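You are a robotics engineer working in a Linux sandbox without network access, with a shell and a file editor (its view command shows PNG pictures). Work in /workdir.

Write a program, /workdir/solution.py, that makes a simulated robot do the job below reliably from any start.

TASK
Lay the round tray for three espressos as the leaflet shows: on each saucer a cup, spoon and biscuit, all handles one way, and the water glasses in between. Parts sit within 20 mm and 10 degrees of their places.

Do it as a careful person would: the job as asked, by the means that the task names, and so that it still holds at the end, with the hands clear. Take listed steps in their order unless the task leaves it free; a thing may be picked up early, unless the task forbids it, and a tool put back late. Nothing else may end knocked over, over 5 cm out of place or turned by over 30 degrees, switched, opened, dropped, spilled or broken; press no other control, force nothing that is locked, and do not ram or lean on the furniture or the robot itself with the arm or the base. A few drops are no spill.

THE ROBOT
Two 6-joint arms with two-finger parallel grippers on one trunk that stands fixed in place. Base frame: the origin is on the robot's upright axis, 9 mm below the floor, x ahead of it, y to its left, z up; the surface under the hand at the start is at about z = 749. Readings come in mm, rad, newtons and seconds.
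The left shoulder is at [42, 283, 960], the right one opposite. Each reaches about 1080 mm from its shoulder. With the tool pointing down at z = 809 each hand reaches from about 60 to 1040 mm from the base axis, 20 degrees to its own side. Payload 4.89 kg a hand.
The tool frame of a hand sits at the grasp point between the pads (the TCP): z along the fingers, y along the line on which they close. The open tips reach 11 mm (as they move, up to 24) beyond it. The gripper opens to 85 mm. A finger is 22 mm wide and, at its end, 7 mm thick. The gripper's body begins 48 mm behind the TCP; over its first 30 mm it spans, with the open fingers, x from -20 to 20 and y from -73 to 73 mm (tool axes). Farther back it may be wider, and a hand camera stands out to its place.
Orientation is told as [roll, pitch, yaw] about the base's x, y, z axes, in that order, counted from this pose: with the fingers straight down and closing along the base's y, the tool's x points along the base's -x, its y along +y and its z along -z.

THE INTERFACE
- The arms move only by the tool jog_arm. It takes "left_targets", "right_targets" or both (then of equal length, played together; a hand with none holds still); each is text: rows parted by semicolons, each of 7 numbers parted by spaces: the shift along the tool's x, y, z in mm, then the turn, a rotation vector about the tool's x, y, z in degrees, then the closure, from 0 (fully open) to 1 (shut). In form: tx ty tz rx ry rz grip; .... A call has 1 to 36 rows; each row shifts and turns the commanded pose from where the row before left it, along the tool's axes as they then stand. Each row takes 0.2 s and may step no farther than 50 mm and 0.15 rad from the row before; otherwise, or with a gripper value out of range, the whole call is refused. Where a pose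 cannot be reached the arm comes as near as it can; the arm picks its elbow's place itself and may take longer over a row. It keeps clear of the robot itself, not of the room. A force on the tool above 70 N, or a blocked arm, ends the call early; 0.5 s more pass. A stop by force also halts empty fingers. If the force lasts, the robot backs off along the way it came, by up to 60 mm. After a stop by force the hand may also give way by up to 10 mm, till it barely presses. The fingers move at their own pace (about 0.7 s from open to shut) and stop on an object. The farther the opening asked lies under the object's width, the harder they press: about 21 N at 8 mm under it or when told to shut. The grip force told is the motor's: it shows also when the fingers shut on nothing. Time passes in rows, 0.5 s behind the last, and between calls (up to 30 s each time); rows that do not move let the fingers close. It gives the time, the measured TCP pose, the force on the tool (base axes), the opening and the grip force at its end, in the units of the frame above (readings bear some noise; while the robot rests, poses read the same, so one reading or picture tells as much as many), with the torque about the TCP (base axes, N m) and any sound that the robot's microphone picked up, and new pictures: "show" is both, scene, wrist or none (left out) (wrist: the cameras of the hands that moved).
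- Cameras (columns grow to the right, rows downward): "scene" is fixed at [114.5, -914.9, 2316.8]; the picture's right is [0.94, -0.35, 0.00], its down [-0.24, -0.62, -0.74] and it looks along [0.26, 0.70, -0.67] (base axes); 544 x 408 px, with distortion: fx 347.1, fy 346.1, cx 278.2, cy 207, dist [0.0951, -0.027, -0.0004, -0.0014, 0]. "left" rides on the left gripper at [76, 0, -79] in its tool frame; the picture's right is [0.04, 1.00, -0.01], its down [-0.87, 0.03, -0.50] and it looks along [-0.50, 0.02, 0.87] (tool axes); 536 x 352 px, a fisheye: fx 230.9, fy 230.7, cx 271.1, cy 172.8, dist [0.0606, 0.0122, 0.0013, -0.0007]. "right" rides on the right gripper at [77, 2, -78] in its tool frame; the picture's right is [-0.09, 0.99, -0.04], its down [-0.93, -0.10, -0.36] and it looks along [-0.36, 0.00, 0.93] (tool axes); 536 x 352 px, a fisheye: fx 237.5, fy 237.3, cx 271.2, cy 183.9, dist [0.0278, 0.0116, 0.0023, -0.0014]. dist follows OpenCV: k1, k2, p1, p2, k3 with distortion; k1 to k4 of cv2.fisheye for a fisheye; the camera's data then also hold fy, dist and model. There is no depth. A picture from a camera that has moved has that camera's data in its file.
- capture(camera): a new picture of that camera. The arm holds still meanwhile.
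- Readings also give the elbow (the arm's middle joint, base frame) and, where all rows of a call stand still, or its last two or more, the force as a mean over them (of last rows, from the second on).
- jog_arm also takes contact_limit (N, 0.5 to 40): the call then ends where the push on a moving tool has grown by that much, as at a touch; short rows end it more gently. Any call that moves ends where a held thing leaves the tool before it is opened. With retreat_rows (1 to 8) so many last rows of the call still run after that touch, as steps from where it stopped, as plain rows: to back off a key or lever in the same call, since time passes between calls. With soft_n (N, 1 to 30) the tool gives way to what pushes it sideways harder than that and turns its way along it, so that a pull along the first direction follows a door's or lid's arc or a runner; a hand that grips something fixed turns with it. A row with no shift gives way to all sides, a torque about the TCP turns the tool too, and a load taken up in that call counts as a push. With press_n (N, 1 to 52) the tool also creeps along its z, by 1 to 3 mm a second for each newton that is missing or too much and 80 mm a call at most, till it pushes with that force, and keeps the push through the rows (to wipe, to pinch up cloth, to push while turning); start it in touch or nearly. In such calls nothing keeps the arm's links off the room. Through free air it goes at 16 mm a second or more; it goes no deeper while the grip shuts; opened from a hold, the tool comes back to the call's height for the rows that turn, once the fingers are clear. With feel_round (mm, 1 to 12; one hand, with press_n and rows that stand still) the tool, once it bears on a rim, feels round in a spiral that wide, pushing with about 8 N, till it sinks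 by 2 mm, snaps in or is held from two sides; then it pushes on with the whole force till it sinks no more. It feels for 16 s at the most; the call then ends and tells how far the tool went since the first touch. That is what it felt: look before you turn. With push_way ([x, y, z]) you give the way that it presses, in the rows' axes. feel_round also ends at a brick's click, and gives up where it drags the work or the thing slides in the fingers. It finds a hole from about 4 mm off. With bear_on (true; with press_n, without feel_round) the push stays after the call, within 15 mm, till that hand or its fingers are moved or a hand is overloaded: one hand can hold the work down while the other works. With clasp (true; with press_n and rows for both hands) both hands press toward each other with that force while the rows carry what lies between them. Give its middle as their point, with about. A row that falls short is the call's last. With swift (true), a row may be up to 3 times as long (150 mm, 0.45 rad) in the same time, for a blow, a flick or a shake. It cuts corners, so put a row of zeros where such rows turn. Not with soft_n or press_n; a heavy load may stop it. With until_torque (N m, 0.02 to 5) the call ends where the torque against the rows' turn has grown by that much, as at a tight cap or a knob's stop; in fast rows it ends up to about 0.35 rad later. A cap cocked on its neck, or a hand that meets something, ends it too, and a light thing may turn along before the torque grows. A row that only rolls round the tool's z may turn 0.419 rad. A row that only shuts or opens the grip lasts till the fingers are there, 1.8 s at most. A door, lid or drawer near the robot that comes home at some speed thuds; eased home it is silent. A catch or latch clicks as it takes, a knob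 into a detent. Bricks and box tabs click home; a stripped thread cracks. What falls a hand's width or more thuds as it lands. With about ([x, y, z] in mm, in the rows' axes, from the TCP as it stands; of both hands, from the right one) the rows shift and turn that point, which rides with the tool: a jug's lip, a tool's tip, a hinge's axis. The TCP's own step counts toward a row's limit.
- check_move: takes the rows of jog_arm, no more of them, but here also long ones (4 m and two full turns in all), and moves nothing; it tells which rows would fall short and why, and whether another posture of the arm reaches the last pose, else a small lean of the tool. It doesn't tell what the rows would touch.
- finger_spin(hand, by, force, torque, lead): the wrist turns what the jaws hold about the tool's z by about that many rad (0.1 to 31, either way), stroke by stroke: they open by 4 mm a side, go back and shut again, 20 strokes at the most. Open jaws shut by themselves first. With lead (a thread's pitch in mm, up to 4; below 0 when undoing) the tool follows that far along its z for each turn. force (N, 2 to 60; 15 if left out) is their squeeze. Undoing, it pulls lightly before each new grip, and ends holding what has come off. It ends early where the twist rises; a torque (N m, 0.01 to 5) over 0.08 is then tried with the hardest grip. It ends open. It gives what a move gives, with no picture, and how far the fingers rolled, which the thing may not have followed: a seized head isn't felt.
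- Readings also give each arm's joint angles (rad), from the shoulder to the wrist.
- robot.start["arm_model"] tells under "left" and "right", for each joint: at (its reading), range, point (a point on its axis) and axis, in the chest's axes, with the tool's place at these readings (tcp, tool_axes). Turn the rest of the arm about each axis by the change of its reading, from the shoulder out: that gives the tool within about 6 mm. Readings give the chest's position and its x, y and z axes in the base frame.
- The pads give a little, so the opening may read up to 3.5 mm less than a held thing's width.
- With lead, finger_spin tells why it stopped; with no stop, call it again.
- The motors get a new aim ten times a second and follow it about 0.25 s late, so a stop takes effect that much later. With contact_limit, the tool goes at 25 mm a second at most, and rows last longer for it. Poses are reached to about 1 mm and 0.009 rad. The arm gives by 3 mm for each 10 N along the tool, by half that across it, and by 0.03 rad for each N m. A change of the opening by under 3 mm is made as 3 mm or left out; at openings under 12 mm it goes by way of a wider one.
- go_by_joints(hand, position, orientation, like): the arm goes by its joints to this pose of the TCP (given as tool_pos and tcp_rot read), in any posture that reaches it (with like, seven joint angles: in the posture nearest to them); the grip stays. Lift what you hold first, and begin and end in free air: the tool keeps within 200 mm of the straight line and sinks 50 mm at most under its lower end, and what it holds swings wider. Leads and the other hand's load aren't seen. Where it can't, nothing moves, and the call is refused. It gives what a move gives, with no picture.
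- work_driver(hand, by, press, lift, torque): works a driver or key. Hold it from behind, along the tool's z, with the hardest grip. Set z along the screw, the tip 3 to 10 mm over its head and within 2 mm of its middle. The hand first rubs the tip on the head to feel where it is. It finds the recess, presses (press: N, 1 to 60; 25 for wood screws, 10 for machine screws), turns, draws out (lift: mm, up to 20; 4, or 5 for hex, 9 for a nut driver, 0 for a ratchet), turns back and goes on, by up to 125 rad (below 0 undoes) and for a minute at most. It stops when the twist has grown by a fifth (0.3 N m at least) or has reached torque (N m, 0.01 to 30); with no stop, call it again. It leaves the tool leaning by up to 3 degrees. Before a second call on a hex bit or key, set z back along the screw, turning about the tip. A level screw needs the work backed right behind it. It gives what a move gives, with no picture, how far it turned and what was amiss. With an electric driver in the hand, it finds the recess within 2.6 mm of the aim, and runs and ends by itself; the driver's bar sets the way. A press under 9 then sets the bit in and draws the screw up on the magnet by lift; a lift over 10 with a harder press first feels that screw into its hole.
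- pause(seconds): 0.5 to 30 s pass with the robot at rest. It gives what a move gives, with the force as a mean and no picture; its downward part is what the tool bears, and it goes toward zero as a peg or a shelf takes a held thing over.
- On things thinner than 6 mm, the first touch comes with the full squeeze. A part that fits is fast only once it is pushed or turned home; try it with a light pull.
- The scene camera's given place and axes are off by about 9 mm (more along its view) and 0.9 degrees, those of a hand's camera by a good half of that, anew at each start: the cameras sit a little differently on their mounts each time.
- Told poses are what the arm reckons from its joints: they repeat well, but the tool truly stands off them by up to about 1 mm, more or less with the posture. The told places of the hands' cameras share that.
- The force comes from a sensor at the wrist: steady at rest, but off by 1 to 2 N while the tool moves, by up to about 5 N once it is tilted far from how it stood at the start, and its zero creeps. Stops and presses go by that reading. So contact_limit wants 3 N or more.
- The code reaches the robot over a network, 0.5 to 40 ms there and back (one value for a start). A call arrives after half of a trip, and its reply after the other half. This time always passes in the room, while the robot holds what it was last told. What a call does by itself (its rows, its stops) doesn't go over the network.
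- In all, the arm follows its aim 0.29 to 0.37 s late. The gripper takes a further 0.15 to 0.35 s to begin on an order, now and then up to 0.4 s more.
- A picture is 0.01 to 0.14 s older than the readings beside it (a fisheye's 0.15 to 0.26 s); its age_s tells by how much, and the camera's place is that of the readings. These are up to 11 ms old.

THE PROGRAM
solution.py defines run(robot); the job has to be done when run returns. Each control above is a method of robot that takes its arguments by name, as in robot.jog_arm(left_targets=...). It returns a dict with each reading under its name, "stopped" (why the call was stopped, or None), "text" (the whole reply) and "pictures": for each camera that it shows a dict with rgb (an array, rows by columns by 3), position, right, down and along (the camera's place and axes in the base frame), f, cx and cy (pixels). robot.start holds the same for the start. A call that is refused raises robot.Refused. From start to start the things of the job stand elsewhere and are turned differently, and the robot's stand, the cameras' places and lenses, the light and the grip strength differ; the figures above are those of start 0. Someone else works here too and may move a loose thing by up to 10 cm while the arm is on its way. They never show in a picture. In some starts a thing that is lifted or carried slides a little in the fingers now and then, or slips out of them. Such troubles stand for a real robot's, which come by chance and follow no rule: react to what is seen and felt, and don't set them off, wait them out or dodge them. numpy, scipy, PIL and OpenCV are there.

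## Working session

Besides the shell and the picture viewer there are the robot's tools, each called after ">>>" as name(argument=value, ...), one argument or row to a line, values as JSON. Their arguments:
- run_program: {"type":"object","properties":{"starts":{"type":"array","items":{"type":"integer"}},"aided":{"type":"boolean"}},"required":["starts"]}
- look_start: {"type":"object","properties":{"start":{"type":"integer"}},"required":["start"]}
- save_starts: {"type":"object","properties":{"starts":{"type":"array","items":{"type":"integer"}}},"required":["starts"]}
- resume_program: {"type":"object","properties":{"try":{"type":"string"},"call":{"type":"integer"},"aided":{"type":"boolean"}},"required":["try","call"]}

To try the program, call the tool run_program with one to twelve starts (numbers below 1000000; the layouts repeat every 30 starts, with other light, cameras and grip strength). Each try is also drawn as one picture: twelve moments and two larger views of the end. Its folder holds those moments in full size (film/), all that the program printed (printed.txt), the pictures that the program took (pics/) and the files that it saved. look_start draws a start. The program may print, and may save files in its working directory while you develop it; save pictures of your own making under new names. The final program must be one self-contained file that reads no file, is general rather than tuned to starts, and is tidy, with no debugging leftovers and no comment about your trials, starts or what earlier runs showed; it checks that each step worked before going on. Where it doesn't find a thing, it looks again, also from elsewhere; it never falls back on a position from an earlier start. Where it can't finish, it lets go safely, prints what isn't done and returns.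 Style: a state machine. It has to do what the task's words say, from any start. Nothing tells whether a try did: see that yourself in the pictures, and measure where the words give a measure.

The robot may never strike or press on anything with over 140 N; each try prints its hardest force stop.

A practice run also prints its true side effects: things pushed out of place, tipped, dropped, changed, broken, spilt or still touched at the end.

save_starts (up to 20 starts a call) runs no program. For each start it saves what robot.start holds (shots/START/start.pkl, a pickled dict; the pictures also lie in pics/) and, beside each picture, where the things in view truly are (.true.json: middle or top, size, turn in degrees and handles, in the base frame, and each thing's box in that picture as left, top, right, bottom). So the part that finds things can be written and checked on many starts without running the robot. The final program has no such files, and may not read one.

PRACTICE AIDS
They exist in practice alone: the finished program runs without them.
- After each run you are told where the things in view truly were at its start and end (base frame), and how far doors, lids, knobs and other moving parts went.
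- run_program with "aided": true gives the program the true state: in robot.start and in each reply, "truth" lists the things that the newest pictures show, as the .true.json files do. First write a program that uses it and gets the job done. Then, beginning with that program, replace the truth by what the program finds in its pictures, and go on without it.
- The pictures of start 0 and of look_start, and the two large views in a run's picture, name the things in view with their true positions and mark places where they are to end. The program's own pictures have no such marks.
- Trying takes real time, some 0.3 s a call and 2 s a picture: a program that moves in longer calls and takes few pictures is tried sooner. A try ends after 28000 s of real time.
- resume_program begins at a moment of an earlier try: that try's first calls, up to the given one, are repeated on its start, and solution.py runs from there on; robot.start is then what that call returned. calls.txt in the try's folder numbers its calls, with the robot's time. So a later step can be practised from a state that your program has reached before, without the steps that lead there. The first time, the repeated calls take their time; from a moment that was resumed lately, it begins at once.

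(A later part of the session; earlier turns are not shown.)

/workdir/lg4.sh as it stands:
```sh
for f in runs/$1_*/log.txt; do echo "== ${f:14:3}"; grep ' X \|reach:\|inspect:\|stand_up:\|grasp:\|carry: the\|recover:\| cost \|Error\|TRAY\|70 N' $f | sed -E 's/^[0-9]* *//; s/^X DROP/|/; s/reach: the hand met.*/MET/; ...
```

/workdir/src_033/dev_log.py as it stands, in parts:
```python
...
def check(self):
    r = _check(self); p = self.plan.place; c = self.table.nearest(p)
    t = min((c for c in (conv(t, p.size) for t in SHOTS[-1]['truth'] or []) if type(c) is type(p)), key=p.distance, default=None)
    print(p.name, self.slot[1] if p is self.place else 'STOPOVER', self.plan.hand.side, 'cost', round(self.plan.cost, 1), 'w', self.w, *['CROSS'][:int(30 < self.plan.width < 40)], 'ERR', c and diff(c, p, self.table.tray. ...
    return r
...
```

>>> run_program(
  starts=[227,230,233,236],
  aided=true,
)

```text
start 227: the program ran to its end; ended at 6465 s after 1817 calls; force stops 0; side effects: trio glass was dropped, not set down; picture: runs/035_start227/film.png
truly, at the start (base frame, mm): round bar tray middle [805.0, 2.0, 751.0], turned -89.0 degrees; small saucer middle [672.0, 411.0, 757.0], turned -65.0 degrees; demitasse cup middle [1023.0, -258.0, 777.0], turned -28.0 degrees; demitasse spoon middle [764.0, -315.0, 760.0], turned 90.0 degrees; wrapped ginger biscuit middle [771.0, -423.0, 762.0], turned 90.0 degrees; small water glass middle [938.0, -244.0, 787.0], turned -40.0 degrees; small saucer middle [765.0, 296.0, 757.0], turned 120.0 degrees; demitasse cup middle [1032.0, -335.0, 777.0], turned -24.0 degrees; demitasse spoon middle [794.0, -298.0, 761.0], turned 85.0 degrees; wrapped ginger biscuit middle [825.0, -423.0, 762.0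], turned 90.0 degrees; small water glass middle [907.0, -355.0, 787.0], turned -75.0 degrees; small saucer middle [905.0, 400.0, 757.0], turned 16.0 degrees; demitasse cup middle [1005.0, -429.0, 777.0], turned -109.0 degrees; demitasse spoon middle [851.0, -301.0, 761.0], turned 90.0 degrees; wrapped ginger biscuit middle [880.0, -423.0, 762.0], turned 90.0 degrees; small water glass middle [906.0, 288.0, 787.0], turned -111.0 degrees
truly, at the end (base frame, mm): round bar tray middle [805.0, 2.0, 751.0], turned -89.0 degrees; small saucer middle [903.0, 6.0, 752.0], turned -94.0 degrees; demitasse cup middle [1023.0, -259.0, 777.0], turned -27.0 degrees; demitasse spoon middle [801.0, -93.0, 765.0], turned 94.0 degrees; wrapped ginger biscuit middle [704.0, 80.0, 762.0], turned 93.0 degrees; small water glass middle [1084.0, -45.0, 772.0], turned -5.0 degrees; small saucer middle [751.0, 83.0, 752.0], turned 125.0 degrees; demitasse cup middle [904.0, -5.0, 783.0], turned -85.0 degrees; demitasse spoon middle [942.0, 4.0, 765.0], turned 95.0 degrees; wrapped ginger biscuit middle [858.0, 5.0, 762.0], turned 97.0 degrees; small water glass middle [872.0, -105.0, 782.0], turned 45.0 degrees; small saucer middle [762.0, -90.0, 752.0], turned 23.0 degrees; demitasse cup middle [1020.0, -205.0, 762.0], turned -50.0 degrees; demitasse spoon middle [795.0, 61.0, 763.0], turned 107.0 degrees; wrapped ginger biscuit middle [718.0, -91.0, 762.0], turned 95.0 degrees; small water glass middle [675.0, -2.0, 782.0], turned -60.0 degrees

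start 230: the program ran to its end; ended at 5673 s after 1819 calls; force stops 0; side effects: none; picture: runs/035_start230/film.png
truly, at the start (base frame, mm): round bar tray middle [793.0, 91.0, 754.0], turned -90.0 degrees; small saucer middle [606.0, 446.0, 759.0], turned -47.0 degrees; demitasse cup middle [1051.0, -125.0, 779.0], turned -30.0 degrees; demitasse spoon middle [785.0, -204.0, 764.0], turned 100.0 degrees; wrapped ginger biscuit middle [810.0, -331.0, 764.0], turned 97.0 degrees; small water glass middle [932.0, -133.0, 789.0], turned 151.0 degrees; small saucer middle [748.0, 358.0, 759.0], turned 148.0 degrees; demitasse cup middle [1036.0, -248.0, 779.0], turned -166.0 degrees; demitasse spoon middle [837.0, -200.0, 764.0], turned 87.0 degrees; wrapped ginger biscuit middle [866.0, -325.0, 764.0], turned 97.0 degrees; small water glass middle [944.0, -222.0, 789.0], turned -139.0 degrees; small saucer middle [791.0, 509.0, 759.0], turned 71.0 degrees; demitasse cup middle [1045.0, -324.0, 779.0], turned 159.0 degrees; demitasse spoon middle [878.0, -195.0, 764.0], turned 97.0 degrees; wrapped ginger biscuit middle [921.0, -319.0, 764.0], turned -170.0 degrees; small water glass middle [846.0, 413.0, 789.0], turned -134.0 degrees
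truly, at the end (base frame, mm): round bar tray middle [793.0, 91.0, 754.0], turned -90.0 degrees; small saucer middle [891.0, 108.0, 755.0], turned -63.0 degrees; demitasse cup middle [729.0, 155.0, 785.0], turned -81.0 degrees; demitasse spoon middle [929.0, 112.0, 768.0], turned 104.0 degrees; wrapped ginger biscuit middle [681.0, 159.0, 765.0], turned 99.0 degrees; small water glass middle [876.0, -6.0, 784.0], turned 158.0 degrees; small saucer middle [727.0, 166.0, 755.0], turned 157.0 degrees; demitasse cup middle [894.0, 97.0, 785.0], turned -82.0 degrees; demitasse spoon middle [767.0, 170.0, 768.0], turned 101.0 degrees; wrapped ginger biscuit middle [853.0, 102.0, 764.0], turned 101.0 degrees; small water glass middle [669.0, 68.0, 784.0], turned -62.0 degrees; small saucer middle [765.0, 0.0, 755.0], turned 76.0 degrees; demitasse cup middle [768.0, -12.0, 785.0], turned -79.0 degrees; demitasse spoon middle [808.0, 168.0, 751.0], turned 117.0 degrees; wrapped ginger biscuit middle [717.0, -2.0, 765.0], turned 98.0 degrees; small water glass middle [837.0, 211.0, 784.0], turned -149.0 degrees

start 233: the program ran to its end; ended at 2545 s after 1052 calls; force stops 0; side effects: none; picture: runs/035_start233/film.png
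truly, at the start (base frame, mm): round bar tray middle [786.0, 97.0, 761.0], turned -60.0 degrees; small saucer middle [603.0, 449.0, 766.0], turned 12.0 degrees; demitasse cup middle [1042.0, -114.0, 785.0], turned -33.0 degrees; demitasse spoon middle [778.0, -199.0, 769.0], turned 97.0 degrees; wrapped ginger biscuit middle [802.0, -321.0, 770.0], turned -82.0 degrees; small water glass middle [921.0, -134.0, 795.0], turned -23.0 degrees; small saucer middle [714.0, 358.0, 766.0], turned -21.0 degrees; demitasse cup middle [1054.0, -213.0, 785.0], turned -47.0 degrees; demitasse spoon middle [823.0, -220.0, 766.0], turned 88.0 degrees; wrapped ginger biscuit middle [860.0, -312.0, 770.0], turned 121.0 degrees; small water glass middle [939.0, -236.0, 795.0], turned 75.0 degrees; small saucer middle [796.0, 483.0, 766.0], turned 12.0 degrees; demitasse cup middle [1038.0, -281.0, 785.0], turned 117.0 degrees; demitasse spoon middle [864.0, -213.0, 766.0], turned 94.0 degrees; wrapped ginger biscuit middle [929.0, -310.0, 770.0], turned 128.0 degrees; small water glass middle [844.0, 389.0, 796.0], turned -174.0 degrees
truly, at the end (base frame, mm): round bar tray middle [786.0, 97.0, 761.0], turned -60.0 degrees; small saucer middle [883.0, 121.0, 762.0], turned -6.0 degrees; demitasse cup middle [759.0, -12.0, 792.0], turned -80.0 degrees; wrapped ginger biscuit middle [839.0, 113.0, 772.0], turned -80.0 degrees; small water glass middle [867.0, 2.0, 791.0], turned -4.0 degrees; small saucer middle [725.0, 175.0, 762.0], turned -17.0 degrees; demitasse cup middle [726.0, 163.0, 792.0], turned -78.0 degrees; demitasse spoon middle [758.0, 169.0, 773.0], turned 105.0 degrees; wrapped ginger biscuit middle [708.0, 89.0, 757.0], turned 171.0 degrees; small water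 glass middle [660.0, 72.0, 791.0], turned 106.0 degrees; small saucer middle [756.0, -1.0, 762.0], turned 21.0 degrees; demitasse cup middle [887.0, 109.0, 792.0], turned -80.0 degrees; demitasse spoon middle [796.0, -1.0, 774.0], turned 104.0 degrees; wrapped ginger biscuit middle [714.0, -8.0, 771.0], turned 97.0 degrees; small water glass middle [826.0, 216.0, 791.0], turned 173.0 degrees

start 236: the program ran to its end; ended at 4713 s after 1597 calls; force stops 0; side effects: staff tee was pushed out of place; trio board was pushed out of place; picture: runs/035_start236/film.png
truly, at the start (base frame, mm): round bar tray middle [825.0, 69.0, 748.0], turned -74.0 degrees; small saucer middle [658.0, 430.0, 754.0], turned 108.0 degrees; demitasse cup middle [1037.0, -174.0, 772.0], turned -42.0 degrees; demitasse spoon middle [790.0, -247.0, 757.0], turned 90.0 degrees; wrapped ginger biscuit middle [788.0, -356.0, 758.0], turned 93.0 degrees; small water glass middle [928.0, -195.0, 782.0], turned -175.0 degrees; small saucer middle [759.0, 327.0, 754.0], turned 31.0 degrees; demitasse cup middle [1046.0, -272.0, 772.0], turned -52.0 degrees; demitasse spoon middle [824.0, -240.0, 757.0], turned 93.0 degrees; wrapped ginger biscuit middle [846.0, -353.0, 758.0], turned 93.0 degrees; small water glass middle [924.0, -271.0, 782.0], turned 99.0 degrees; small saucer middle [824.0, 482.0, 754.0], turned 32.0 degrees; demitasse cup middle [1061.0, -360.0, 772.0], turned -47.0 degrees; demitasse spoon middle [867.0, -237.0, 757.0], turned 93.0 degrees; wrapped ginger biscuit middle [904.0, -349.0, 758.0], turned 93.0 degrees; small water glass middle [867.0, 353.0, 782.0], turned -53.0 degrees
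truly, at the end (base frame, mm): round bar tray middle [825.0, 69.0, 748.0], turned -74.0 degrees; small saucer middle [921.0, 81.0, 749.0], turned 88.0 degrees; demitasse cup middle [764.0, 306.0, 765.0], turned -82.0 degrees; demitasse spoon middle [957.0, 79.0, 761.0], turned 101.0 degrees; wrapped ginger biscuit middle [727.0, 140.0, 758.0], turned 93.0 degrees; small water glass middle [895.0, -29.0, 777.0], turned -157.0 degrees; small saucer middle [770.0, 143.0, 749.0], turned 41.0 degrees; demitasse cup middle [771.0, 133.0, 778.0], turned -83.0 degrees; demitasse spoon middle [807.0, 141.0, 761.0], turned 100.0 degrees; wrapped ginger biscuit middle [880.0, 79.0, 758.0], turned -82.0 degrees; small water glass middle [875.0, 180.0, 777.0], turned 99.0 degrees; small saucer middle [788.0, -15.0, 749.0], turned 41.0 degrees; demitasse cup middle [921.0, 73.0, 778.0], turned -80.0 degrees; demitasse spoon middle [788.0, -23.0, 758.0], turned 134.0 degrees; wrapped ginger biscuit middle [775.0, -41.0, 757.0], turned 121.0 degrees; small water glass middle [1153.0, 424.0, 761.0], turned -121.0 degrees
```

```bash
cd /workdir && bash lg4.sh 035 | sed -E 's/^S0[^|]*//; s/STOPOVER/SO/g; s/biscuit /B/g; s/cup /C/g; s/glass /G/g'
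```

```text
== 227
| cu 1.4 121 r257 z-13 t71 NG CSO C0 16xNG | gl 1.6 400 r120 z-9 t88 2xSLIP GSO G0 P1 MET 3xP1 MET 2xP1 MISS SLIP MISS PUSHED SO B1 RIGHTED SO fallen CSO | gl 2.0 698 r119 z5 t0 fallen GSO RIGHTED SO G2 

== 230
| cu 1.7 102 r7 z-17 t59 2xMISS 2xSLIP 3xP1 2xPUSHED SO CSO C1 CSO C0 CSO NG C0 RIGHTED SO MISS RIGHTED SO | cu 1.3 518 r139 z-4 t76 CSO 2xP1 C1 RIGHTED SO C2 G0 | gl 1.4 574 r257 z9 t0 G1 fallen GSO RIGHTED SO | gl 1.6 613 r245 z-8 t89 CSO PUSHED SO B1 P1 C1 RIGHTED SO G2 

== 233
| cu 1.1 114 r92 z4 t0 C0 | cu 1.8 128 r7 z-14 t59 P1 MISS P2 MET MISS MET 6xMISS fallen CSO CSO SLIP P1 RIGHTED SO C1 RIGHTED SO C2 | gl 1.1 293 r261 z8 t0 SLIP G0 CSO C1 | gl 2.0 328 r121 z4 t0 G2 

== 236
| cu 1.9 109 r86 z16 t0 C0 C1 | cu 1.7 143 r128 z-3 t78 fallen CSO 12xMISS PUSHED SO CSO MISS B0 P0 PUSHED SO CSO 5xMISS NG MISS C0 | gl 1.4 354 r207 z-15 t63 G0 G1 4xSLIP 
```

```bash
cd /workdir && ls src && wc -l src/*.py && cat build.sh
```

```text
10_head.py
20_arm.py
30_gripper.py
40_view.py
45_hand.py
50_tray.py
60_things.py
65_finder.py
70_plan.py
80_table.py
90_job.py
dev_aided.py
dev_bis.py
dev_drop.py
dev_exp.py
dev_lay.py
dev_log.py
dev_redo.py
dev_survey.py
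dev_tip.py
   67 src/10_head.py
   77 src/20_arm.py
   26 src/30_gripper.py
   63 src/40_view.py
  116 src/45_hand.py
   93 src/50_tray.py
  280 src/60_things.py
  150 src/65_finder.py
  134 src/70_plan.py
  191 src/80_table.py
  296 src/90_job.py
   60 src/dev_aided.py
   45 src/dev_bis.py
   30 src/dev_drop.py
   26 src/dev_exp.py
   42 src/dev_lay.py
   90 src/dev_log.py
   14 src/dev_redo.py
   70 src/dev_survey.py
   24 src/dev_tip.py
 1894 total
#!/bin/bash
cd /workdir; python - src/[0-9]*.py "$@" <<'P'
import sys
open('solution.py','w').write("\n\n\n".join(open(f).read().strip("\n") for f in sys.argv[1:])+"\n")
P
python -m py_compile solution.py
```

```bash
cd /workdir && cat lg4.sh; ls runs | tail -8; ls runs/035_start236; bash lg4.sh 035 | cut -c1-2500
```

```text
for f in runs/$1_*/log.txt; do echo "== ${f:14:3}"; grep ' X \|reach:\|inspect:\|stand_up:\|grasp:\|carry: the\|recover:\| cost \|Error\|TRAY\|70 N' $f | sed -E 's/^[0-9]* *//; s/^X DROP/|/; s/reach: the hand met.*/MET/; s/grasp: .*/MISS/; s/carry: .*/SLIP/; s/ (left|right) cost.*//; s/[a-z_]*: no grasp.*/NG/; s/saucer /S/; s/spoon /P/' | cut -c1-50 | uniq -c | sed -E 's/^ *1 //; s/^ *([0-9]+) /\1x/' | tr '\n' ' ' | cut -c1-1500; echo; done
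034_start226
034_start228
034_start229
034_start231
035_start227
035_start230
035_start233
035_start236
calls.txt
film
film.png
log.txt
pics
printed.txt
shots.pkl
solution.py
== 227
S0 S1 S2 P0 P1 2xP2 biscuit 0 biscuit 1 biscuit 2 | cu 1.4 121 r257 z-13 t71 NG cup STOPOVER cup 0 16xNG | gl 1.6 400 r120 z-9 t88 2xSLIP glass STOPOVER glass 0 P1 MET 3xP1 MET 2xP1 MISS SLIP MISS PUSHED STOPOVER biscuit 1 RIGHTED STOPOVER fallen cup STOPOVER | gl 2.0 698 r119 z5 t0 fallen glass STOPOVER RIGHTED STOPOVER glass 2 

== 230
S0 S1 S2 P0 P1 P2 biscuit 0 biscuit 1 biscuit 2 cup 0 | cu 1.7 102 r7 z-17 t59 2xMISS 2xSLIP 3xP1 2xPUSHED STOPOVER cup STOPOVER cup 1 cup STOPOVER cup 0 cup STOPOVER NG cup 0 RIGHTED STOPOVER MISS RIGHTED STOPOVER | cu 1.3 518 r139 z-4 t76 cup STOPOVER 2xP1 cup 1 RIGHTED STOPOVER cup 2 glass 0 | gl 1.4 574 r257 z9 t0 glass 1 fallen glass STOPOVER RIGHTED STOPOVER | gl 1.6 613 r245 z-8 t89 cup STOPOVER PUSHED STOPOVER biscuit 1 P1 cup 1 RIGHTED STOPOVER glass 2 

== 233
S0 S1 S2 P0 P1 P2 biscuit 0 biscuit 1 biscuit 2 cup STOPOVER | cu 1.1 114 r92 z4 t0 cup 0 | cu 1.8 128 r7 z-14 t59 P1 MISS P2 MET MISS MET 6xMISS fallen cup STOPOVER cup STOPOVER SLIP P1 RIGHTED STOPOVER cup 1 RIGHTED STOPOVER cup 2 | gl 1.1 293 r261 z8 t0 SLIP glass 0 cup STOPOVER cup 1 | gl 2.0 328 r121 z4 t0 glass 2 

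== 236
S0 S1 S2 P0 P1 2xP2 biscuit 0 biscuit 1 biscuit 2 cup STOPOVER | cu 1.9 109 r86 z16 t0 cup 0 cup 1 | cu 1.7 143 r128 z-3 t78 fallen cup STOPOVER 12xMISS PUSHED STOPOVER cup STOPOVER MISS biscuit 0 P0 PUSHED STOPOVER cup STOPOVER 5xMISS NG MISS cup 0 | gl 1.4 354 r207 z-15 t63 glass 0 glass 1 4xSLIP 
```

```bash
cd /workdir && cat src/10_head.py src/80_table.py src/90_job.py
```

```text
"""Lays a round tray for three espressos: saucers, spoons, biscuits, cups, then water glasses.

The hand cameras are calibrated on the tray's rim and find the parts by their outlines. Each part is
looked at, taken, carried, set down and measured; what is missing or out of place is laid again.
Lengths are in mm and angles in radians unless said otherwise.
"""
from collections import Counter, namedtuple
from itertools import product

import cv2
import numpy as np
from scipy.optimize import least_squares
from scipy.spatial.transform import Rotation

UP = np.array([0.0, 0.0, 1.0])
TOOL_DOWN = np.diag([-1.0, 1.0, -1.0])
FULL_OPENING, SQUEEZE = 85.0, 9.0

# The tray at its nominal size; heights count from the table.
TRAY_RADIUS, TRAY_FLOOR, TRAY_RIM = 175.0, 5.0, 23.5
BOARD_TOP = 10.0
HOVER = 135.0
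COVERS = 3


class Trouble(Exception):
    """A step did not go as planned."""


def wrap(angle, period=2 * np.pi):
    return (angle + period / 2) % period - period / 2


def heading(angle):
    """Level unit vector(s) at an angle from the base's x."""
    angle = np.asarray(angle, float)
    return np.stack([np.cos(angle), np.sin(angle), np.zeros_like(angle)], -1)


def turn(rotvec):
    return Rotation.from_rotvec(rotvec).as_matrix()


def yawed(angle):
    return turn(np.multiply.outer(angle, UP))


def rotvec_of(matrix):
    return Rotation.from_matrix(matrix).as_rotvec()


def length(vectors):
    return np.linalg.norm(vectors, axis=-1)


def unit(vectors):
    return vectors / length(vectors)[..., None]


def dot(a, b):
    return np.sum(a * b, -1)


def combinations(*ranges):
    return [axis.ravel() for axis in np.meshgrid(*ranges, indexing="ij")]




class Table:
    """What is known of the tray, the parts and their places."""

    # The leaflet's plan: radii and bearings about the tray's middle, from the back; far places first.
    LEAFLET = {Saucer: 92 * heading(np.radians([0, 120, -120])), Glass: 121 * heading(np.radians([60, -60, 180]))}
    # How far from the middle of the views things are seen well, and at all.
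    NEAR, FAR = 100.0, 165.0

    def __init__(self, rim, radius, facing):
        self.size = radius / TRAY_RADIUS
        self.tray = Tray(rim - self.size * TRAY_RIM * UP, facing, self.size)
        self.height = self.tray.position[2]
        self.floor = self.height + self.size * TRAY_FLOOR
        self.things, self.rails, self.vacated, self.missed = [], [], [], []
        # Whether anything has happened that may have tipped a cup or glass over.
        self.upset = False
        # The way in which the biscuits are lined up on their rail.
        self.row = heading(facing)

    def all_of(self, kind):
        """The parts of a kind, the surest first."""
        return sorted((thing for thing in self.things if isinstance(thing, kind)), key=lambda thing: -thing.match)

    def nearest(self, place, within=np.inf):
        """The part of the place's kind that is nearest to it, or None."""
        near = [thing for thing in self.all_of(type(place)) if thing.distance(place) < within]
        return min(near, key=place.distance, default=None)

    def is_filled(self, place, distance, angle):
        thing = self.nearest(place, distance)
        return thing is not None and thing.angle(place) < angle

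    def is_ready(self, place):
        """Whether a place has its saucer, if it needs one, and nothing lies where a cup or glass would stand."""
        if place.tall and any(thing.flat and thing.distance(place) < 24 for thing in self.things):
            return False
        return isinstance(place, (Saucer, Glass)) or any(saucer.distance(place) < 55 for saucer in self.all_of(Saucer))

    def on_tray(self, thing):
        return thing.distance(self.tray) < self.size * TRAY_RADIUS

    def saucer_under(self, thing):
        """The saucer that a flat thing lies on, or None."""
        return next((saucer for saucer in self.all_of(Saucer) if thing.flat and thing.distance(saucer) < 58), None)

    def on_floor(self, thing):
        """Whether a flat thing lies on the tray's bare floor."""
        low = thing.position[2] < self.floor + 7
        return thing.flat and low and self.on_tray(thing) and not self.saucer_under(thing)

    def holds_for(self, thing):
        """A biscuit on its rail is taken by its ends; beside the rail, with the fingers closing along that."""
        if not isinstance(thing, Biscuit) or self.on_tray(thing) or any(map(thing.clashes, self.missed)):
            return thing.HOLDS
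        beside_rail = thing.position[2] < self.height + BOARD_TOP + 5
        return thing.HOLDS[2:3] if beside_rail and abs(heading(thing.yaw) @ self.row) < 0.7 else thing.HOLDS[:1]

    def worth_a_try(self, kind):
        """The parts of a kind, without those at which the fingers keep failing."""
        return [thing for thing in self.all_of(kind) if sum(map(thing.clashes, self.missed)) < 3]

    def spare_for(self, place):
        """The parts that could go to a place: the one that is almost there, or those not yet laid."""
        kind = type(place)
        if self.nearest(place, 60):
            return [self.nearest(place)]
        laid = {self.nearest(other, 30) for other in self.places(kind)} - {None}
        spare = [thing for thing in self.worth_a_try(kind) if thing not in laid][:COVERS - len(laid)]
        stacked = [thing for thing in laid if kind is Saucer and thing.position[2] > self.floor + 7]
        return [thing for thing in spare if self.on_tray(thing)] or spare or stacked

    def tall_beside(self, poses, within):
        """The other cup or glass that is nearest to any of these poses, or None."""
        others = [thing for thing in self.things if thing.tall and thing not in poses]
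        distances = {thing: min(map(thing.distance, poses)) for thing in others}
        return min((thing for thing in distances if distances[thing] < within), key=distances.get, default=None)

    def note_row(self):
        points = np.array([biscuit.position for biscuit in self.all_of(Biscuit)[:COVERS]])
        if len(points) > 1:
            self.row = np.linalg.svd(points - points.mean(0))[2][0]

    def take(self, thing):
        self.things.remove(thing)
        self.rails.clear()
        stood_aside = isinstance(thing, (Saucer, Cup, Glass)) and not self.on_tray(thing)
        if stood_aside and all(thing.distance(spot) > 20 for spot in self.vacated):
            self.vacated.append(thing)

    def note_rail(self, hand, spoon):
        """If the tips have stopped on a rail under a spoon, keep them off that spot from now on."""
        lowest = (hand.position + np.concatenate(gripper_parts(hand.opening)) @ hand.axes.T)[:, 2].min()
        if self.on_tray(spoon) or lowest < self.height + BOARD_TOP + 4:
            return False
        middle = hand.position + hand.axes @ [-8 * np.sign(hand.axes[2, 0]), 0, tip_depth(hand.opening)]
        self.rails += [[*(middle + aside * hand.axes[:, 1])[:2], lowest + 2, 7, 0] for aside in (-12, 0, 12)]
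        return True

    def places(self, kind):
        """Where the parts of a kind belong; those on a saucer go by where it really stands."""
        tray, places = self.tray, []
        if kind in self.LEAFLET:
            return [kind(point, 0, self.size) for point in tray.at(self.LEAFLET[kind] + TRAY_FLOOR * UP)]
        for saucer in self.places(Saucer):
            saucer.position[:2] = (self.nearest(saucer, 30) or saucer).position[:2]
            position = saucer.position + tray.at(kind.on_saucer) - tray.position
            places.append(kind(position, tray.yaw + np.radians(kind.facing), self.size))
        return places

    def lean(self, thing):
        """How a flat thing is tilted by the saucer that it lies on, if there is one."""
        saucer = self.saucer_under(thing)
        if saucer and thing.distance(saucer) > 25:
            return turn(Saucer.SLOPE * unit(np.cross(thing.position - saucer.position, UP)))
        return np.eye(3)

    def way_out(self, thing):
        """The shortest level shift that brings a thing on the tray's floor out from under the saucers' rims."""
        shifts = level_grid(np.zeros(3), 20, 20, 2).reshape(-1, 3)
        outlines, cost = thing.at(np.vstack(thing.EDGES)[:, :3]) + shifts[:, None], length(shifts)
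        for saucer in self.all_of(Saucer):
            nearest = length((outlines - saucer.position)[..., :2]).min(1)
            cost += 5 * np.maximum(self.size * Saucer.span + 2 - nearest, 0)
        return shifts[cost.argmin()]

    def posts(self, without=None):
        return np.vstack([thing.posts() for thing in [self.tray] + self.things if thing is not without] + self.rails)

    def finder(self, kind, views):
        finder = SilhouetteFinder if kind is FallenCup else Finder
        return finder(kind, self.size, views, () if kind.tall else self.all_of(Cup))

    def update(self, views, point, afresh):
        """Take in what some views show round a point; with afresh, look for parts even if none is missing."""
        spot = Thing([*point[:2], self.height], 0, self.size)
        if spot.distance(self.tray) < 140:
            for tray in self.finder(Tray, views).search(self.tray.position, 120)[:1]:
                if tray.distance(self.tray) > 10:
                    self.tray.position[:2] = tray.position[:2]
        for kind in reversed(ORDER):
            self.track(self.finder(kind, views), spot, afresh or kind.tall or len(self.all_of(kind)) < COVERS)
        for kind, fallen in FALLEN.items():
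            if len(self.all_of(kind)) >= COVERS:
                self.things = [thing for thing in self.things if not isinstance(thing, fallen)]
            elif self.upset:
                self.track(self.finder(fallen, views), spot, True)

    def track(self, finder, spot, search):
        """Follow the known parts of one kind round a spot; with search, look for more."""
        for thing in self.all_of(finder.kind):
            if thing.distance(spot) < (self.FAR if thing.tall else self.NEAR):
                self.follow(thing, finder, thing.distance(spot) < self.NEAR)
        if search:
            for found in filter(self.is_new, finder.search(spot.position, self.FAR)):
                self.add(found, finder.views)

    def follow(self, thing, finder, near):
        """Measure a known part again, or forget it if it is plainly not there."""
        found = finder.measure(thing)
        if found.in_sight > 0.6 and (near or found.likeness < thing.faint):
            self.things.remove(thing)
            if near and thing.sweep:
                turned = finder.search(np.append(thing.position[:2], self.height), 15)
                found = max([found, *filter(self.is_new, turned)], key=lambda rival: rival.likeness)
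            if near and found.match > -thing.leeway and self.is_new(found):
                self.add(found, finder.views, thing.yaw)

    def is_new(self, found):
        """Whether something that was found can be there, beside what is known."""
        if isinstance(found, Fallen):
            return found.position[2] > self.height - 5 and not any(map(found.clashes, self.things))
        return not any(map(found.clashes, self.all_of(ORDER)))

    def add(self, thing, views, expected_yaw=None):
        if isinstance(thing, Cup):
            thing.yaw = Finder(Cup, self.size, views, [thing]).handle_yaw(thing, expected_yaw)
        if self.on_floor(thing):
            thing.position[2] = self.floor
        self.things.append(thing)

    def is_unchanged(self, thing, view):
        """Whether a view shows a part, and the tall ones round it, where they were."""
        for other in self.things:
            if other is thing or other.tall and other.distance(thing) < 130:
                found = self.finder(type(other), [view]).refine(other)
                shifted = other is thing and found.distance(other) > 6
                if found.in_sight > 0.6 and (shifted or found.likeness < other.faint):
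                    return False
        return True


class Job:
    """The state machine: each state is a method that returns the next one."""

    TRIES, TROUBLES = 14, 25
    # How far a part may be off, in mm and degrees: when first laid, to be left alone later, and by the task.
    SNUG, LOOSE, ALLOWED = (9, 6.5), (15, 8), (20, 10)
    # Where to look for parts, from the tray's middle.
    BOARDS = [(-10, 340, 0), (130, 340, 0), (-30, -330, 0), (80, -310, 0), (190, -310, 0)]
    EVERYWHERE = [(x, y, 0) for x in (-120, 30, 180) for y in range(-480, 481, 160)]

    def __init__(self, robot):
        self.robot = robot
        self.hands = [Hand(robot, side) for side in ("left", "right")]
        self.hand = self.hands[0]
        self.rim = self.table = self.slot = self.place = self.plan = None
        self.tries, self.laid, self.doubts, self.troubles = Counter(), Counter(), Counter(), 0
        self.spots, self.failed_grasps = [], []
        self.loaded = self.reviewed = False

    def run(self):
        state = self.find_tray
        while state:
            try:
                state = state()
            except (Trouble, self.robot.Refused) as trouble:
                print(f"{state.__name__}: {trouble}")
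                self.troubles += 1
                state = self.recover if self.troubles < self.TROUBLES + 4 else None
        self.report()

    # States

    def find_tray(self):
        self.tries[Tray] += 1
        hand = self.use(self.hands[(self.tries[Tray] + 1) % 2])
        around = np.array([800.0, 0.0, 765.0])
        for ahead, aside, distance in [(0, 80, 470), (-100, 200, 520), (80, -60, 520)]:
            self.rim = dark_disc(hand.look(around + [ahead, -aside, 0] * hand.arm.mirror, distance, roll=0), around)
            if self.rim:
                return self.measure_tray
        raise Trouble("the tray is not in sight")

    def measure_tray(self):
        """Both cameras learn their mounts from the tray's rim; a touch tells its height."""
        (rim, radius), views, fits = self.rim, [], []
        for hand in sorted(self.hands, key=lambda hand: length(hand.arm.base - rim)):
            inward = self.use(hand).arm.mirror[1]
            own = [hand.look(rim - [0, 40 * inward, 0], distance, (forward, left * inward), roll, aside)
                   for distance, forward, left, roll, aside in RIM_VIEWS]
            if not fits:
                _, rim, radius = calibrate(own, rim, radius, 20)
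                depth = (TRAY_RIM - TRAY_FLOOR) * radius / TRAY_RADIUS
                rim[2] = hand.touch(rim - [50, 20 * inward, depth]) + depth
                hand.rise(rim[2] + HOVER)
            hand.mount, rim, radius = calibrate(own, rim, radius, 0.1)
            fits.append([*rim, radius])
            views += own
        if np.ptp(fits, axis=0).max() > 5:
            raise Trouble("the two cameras disagree about the tray")
        *rim, radius = np.mean(fits, 0)
        self.table = Table(rim, radius, table_heading(views, rim - TRAY_RIM * UP))
        self.spots = list(self.table.tray.at(self.BOARDS + sorted(self.EVERYWHERE, key=lambda spot: spot[1])))
        return self.scan

    def scan(self):
        """Look over the boards, and then elsewhere for as long as a part is missing."""
        self.survey(self.spots.pop(0), afresh=True)
        self.table.note_row()
        complete = all(len(self.table.all_of(kind)) >= COVERS for kind in ORDER)
        return self.scan if len(self.spots) > (len(self.EVERYWHERE) if complete else 0) else self.next_place

    def next_place(self):
        """Find the first place, in the leaflet's order, that still wants its part."""
        table = self.table
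        for kind in ORDER:
            for index, place in enumerate(table.places(kind)):
                slot = kind, index
                if table.is_filled(place, *(self.SNUG if self.laid[slot] < 2 else self.LOOSE)):
                    self.laid[slot] = 2
                elif self.tries[slot] < self.TRIES and table.is_ready(place):
                    self.slot, self.place = slot, place
                    return self.choose_part
        return self.finish if self.reviewed else self.review

    def choose_part(self):
        spare = self.table.spare_for(self.place)
        if not spare:
            fallen = self.place.tall and self.table.worth_a_try(FALLEN[type(self.place)])
            return self.stand_up if fallen else self.search
        self.spots = []
        self.plan = cheapest(self.planner(thing).direct(thing, self.place) for thing in spare)
        return self.inspect

    def search(self):
        """Look at one more spot for a missing part, the nearest first."""
        if not self.spots:
            self.spots = sorted(self.table.tray.at(self.EVERYWHERE), key=lambda spot: length(spot - self.hand.position))
        self.survey(self.spots.pop(0), afresh=True)
        if not self.spots:
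            self.tries[self.slot] += 1 if self.table.missed else 5
            self.table.missed, self.table.upset = [], True
        return self.next_place

    def inspect(self):
        """Look at the part closely and plan its move, or that of a cup or glass in its way."""
        table = self.table
        self.tries[self.slot] += 1
        self.survey(self.plan.thing.position, self.plan.hand)
        thing = table.nearest(self.plan.thing, 20)
        if thing is None:
            return self.next_place
        self.plan = self.planner(thing).to(self.place)
        if self.plan.cost > 7 and table.is_filled(self.place, *self.LOOSE):
            self.laid[self.slot] = 2
            return self.next_place
        blocker = table.tall_beside([thing, self.place], 130 if np.isinf(self.plan.cost) else 0 if thing.tall else 55)
        if blocker and (np.isinf(self.plan.cost) or table.on_tray(blocker)):
            self.plan = self.planner(blocker).aside()
        if np.isinf(self.plan.cost):
            table.missed.append(thing)
            raise Trouble(f"no grasp brings the {thing.name} to its place")
        return self.reach

    def stand_up(self):
        """Look closely at a cup or glass that lies on its side, and plan to set it upright."""
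        fallen = self.table.worth_a_try(FALLEN[type(self.place)])[0]
        self.tries[self.slot] += 1
        self.survey(fallen.position)
        fallen = self.table.nearest(fallen, 40)
        if fallen is None:
            return self.next_place
        self.plan = self.planner(fallen).upright()
        blocker = self.table.tall_beside([fallen], 110)
        if blocker and self.plan.cost > 6:
            self.plan = cheapest([self.plan, self.planner(blocker).aside()])
        if np.isinf(self.plan.cost):
            self.table.missed.append(fallen)
            raise Trouble(f"no grasp stands the {fallen.name} up")
        return self.reach

    def reach(self):
        plan = self.plan
        hand, thing, (position, axes) = self.use(plan.hand), plan.thing, plan.pick
        hand.opening, self.reviewed = plan.opening, False
        entry = position - thing.slide * axes[:, 2]
        hand.move(hand.arm.drawn_in(np.append(entry[:2], self.table.height + HOVER), axes), axes)
        if self.doubts[self.slot] < 2 and not self.table.is_unchanged(thing, hand.view()):
            self.doubts[self.slot] += 1
            self.survey(thing.position)
            return self.next_place
        hand.move(entry + 20 * UP, axes, 0.6)
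        short = hand.feel(entry, axes)
        if thing.slide and short < 4:
            short = hand.feel(position, axes)
        if hand.reading["stopped"]:
            if isinstance(thing, Spoon) and short > 1.2 and self.table.note_rail(hand, thing):
                hand.rise(self.table.height + HOVER)
                return self.next_place
            if length(hand.position - position) > 6:
                raise self.miss(f"the hand met something on its way to the {thing.name}")
            if not thing.slide:
                # The tips come forward as they close.
                hand.move(hand.position + (tip_depth(plan.width) - tip_depth(plan.opening)) * UP, axes)
        return self.push if isinstance(plan.place, Pushed) else self.grasp

    def push(self):
        self.table.take(self.plan.thing)
        self.hand.feel(*self.plan.put)
        self.let_go()
        return self.check

    def grasp(self):
        hand, thing = self.hand, self.plan.thing
        hand.grip(self.plan.width - SQUEEZE)
        if not hand.holds or abs(hand.width - self.plan.width) > 6:
            raise self.miss(f"the fingers did not get the {thing.name}")
        self.loaded = True
        self.table.take(thing)
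        if self.table.on_floor(thing):
            hand.feel(hand.position + self.table.way_out(thing) + UP, hand.axes)
        return self.carry

    def carry(self):
        hand, thing, put = self.hand, self.plan.thing, self.plan.put
        posts, pick, (position, axes) = self.table.posts(), (hand.position, hand.axes), put
        held = (self.plan.place.position - position) @ axes
        for height in max(pick[0][2], position[2]) + thing.sag + np.arange(30, 200, 10):
            ends = [(hand.arm.drawn_in(np.append(point[:2], height), frame), frame) for point, frame in (pick, put)]
            positions, frames = hand.arm.route(*ends, True, 80)
            feet = positions + frames @ held - thing.sag * UP
            if min(gaps(*hand.bulk(positions, frames, hand.width), posts).min(),
                   gaps(feet[:, None], np.zeros(1), posts + [0, 0, 0, thing.size * thing.span, 0]).min()) > 15:
                break
        above = position + 15 * UP + thing.sag * (UP + 0.5 * axes[:, 2] * [1, 1, 0])
        for pose, pace in ((ends[0], 0.4), (ends[1], 0.7), ((above, axes), 0.5)):
            hand.move(*pose, pace, level=True)
            if not hand.holds:
                raise Trouble(f"the {thing.name} slipped out")
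        return self.put_down

    def put_down(self):
        thing, place, (position, axes) = self.plan.thing, self.plan.place, self.plan.put
        self.hand.feel(position + thing.drop * UP, axes, 15 if thing.sag else 4)
        self.let_go()
        self.laid[self.slot] += place is self.place
        if not isinstance(place, Righted):
            self.table.things.append(place)
        return self.check

    def check(self):
        self.survey(self.plan.place.position)
        return self.next_place

    def review(self):
        for saucer in self.table.places(Saucer):
            self.survey(saucer.position)
        self.reviewed = True
        return self.next_place

    def recover(self):
        """Bring a load back, or else set it down; then get clear and look again."""
        hand, plan = self.hand, self.plan
        if self.table is None:
            hand.rise(hand.home[2] - 100)
            return self.find_tray if self.tries[Tray] < 4 and self.troubles < 4 else self.finish
        if self.loaded and hand.holds:
            if plan.place is not plan.thing:
                self.plan = plan._replace(place=plan.thing, put=plan.pick)
                return self.carry
            hand.feel(np.append(hand.position[:2], self.table.height), hand.axes)
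        spot, self.table.upset = hand.position, plan is not None
        self.let_go()
        if self.troubles >= self.TROUBLES:
            return self.finish
        if plan is None:
            return self.scan if self.spots else self.next_place
        self.survey(spot)
        return self.next_place

    def finish(self):
        for hand in self.hands:
            hand.park()

    # Helpers

    def planner(self, thing):
        return Planner(self.hands, self.table, thing, self.failed_grasps)

    def miss(self, why):
        """Note a failed grasp, so that other grasps and other parts are preferred."""
        self.failed_grasps.append(self.plan.pick)
        self.table.missed.append(self.plan.thing)
        return Trouble(why)

    def use(self, hand):
        """Work with this hand, the other out of its way."""
        for other in self.hands:
            if other is not hand:
                other.park()
        self.hand = hand
        return hand

    def survey(self, point, hand=None, afresh=False):
        """Look at the things round a point from three sides."""
        target, distance = np.append(point[:2], self.table.height + 35), 235
        hand = hand or self.hand
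        if target[1] * hand.arm.mirror[1] > 200:
            hand = self.hands[int(target[1] < 0)]
        side = 0.17 if self.use(hand).position[1] < target[1] else -0.17
        first = hand.look(target, distance, (-0.09, side))
        lower = (target - first.position)[0] / distance + 0.3
        others = [hand.look(target, distance, lean) for lean in ((lower, 0), (-0.09, -side))]
        self.table.update([first, *others], target, afresh)

    def let_go(self):
        hand, self.loaded = self.hand, False
        if self.plan and self.plan.hand is hand and hand.opening < FULL_OPENING:
            hand.grip(self.plan.opening)
            if self.plan.thing.slide:
                hand.move(hand.position - self.plan.thing.slide * hand.axes[:, 2], hand.axes, 0.2)
        hand.rise(self.table.height + HOVER)

    def report(self):
        if self.table is None:
            print("Not done: the tray could not be measured, so nothing is laid.")
            return
        for kind in ORDER:
            missing = sum(not self.table.is_filled(place, *self.ALLOWED) for place in self.table.places(kind))
            if missing:
                print(f"Not done: the {kind.name} is missing or out of place at {missing} of its {COVERS} places.")


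def run(robot):
    Job(robot).run()
```

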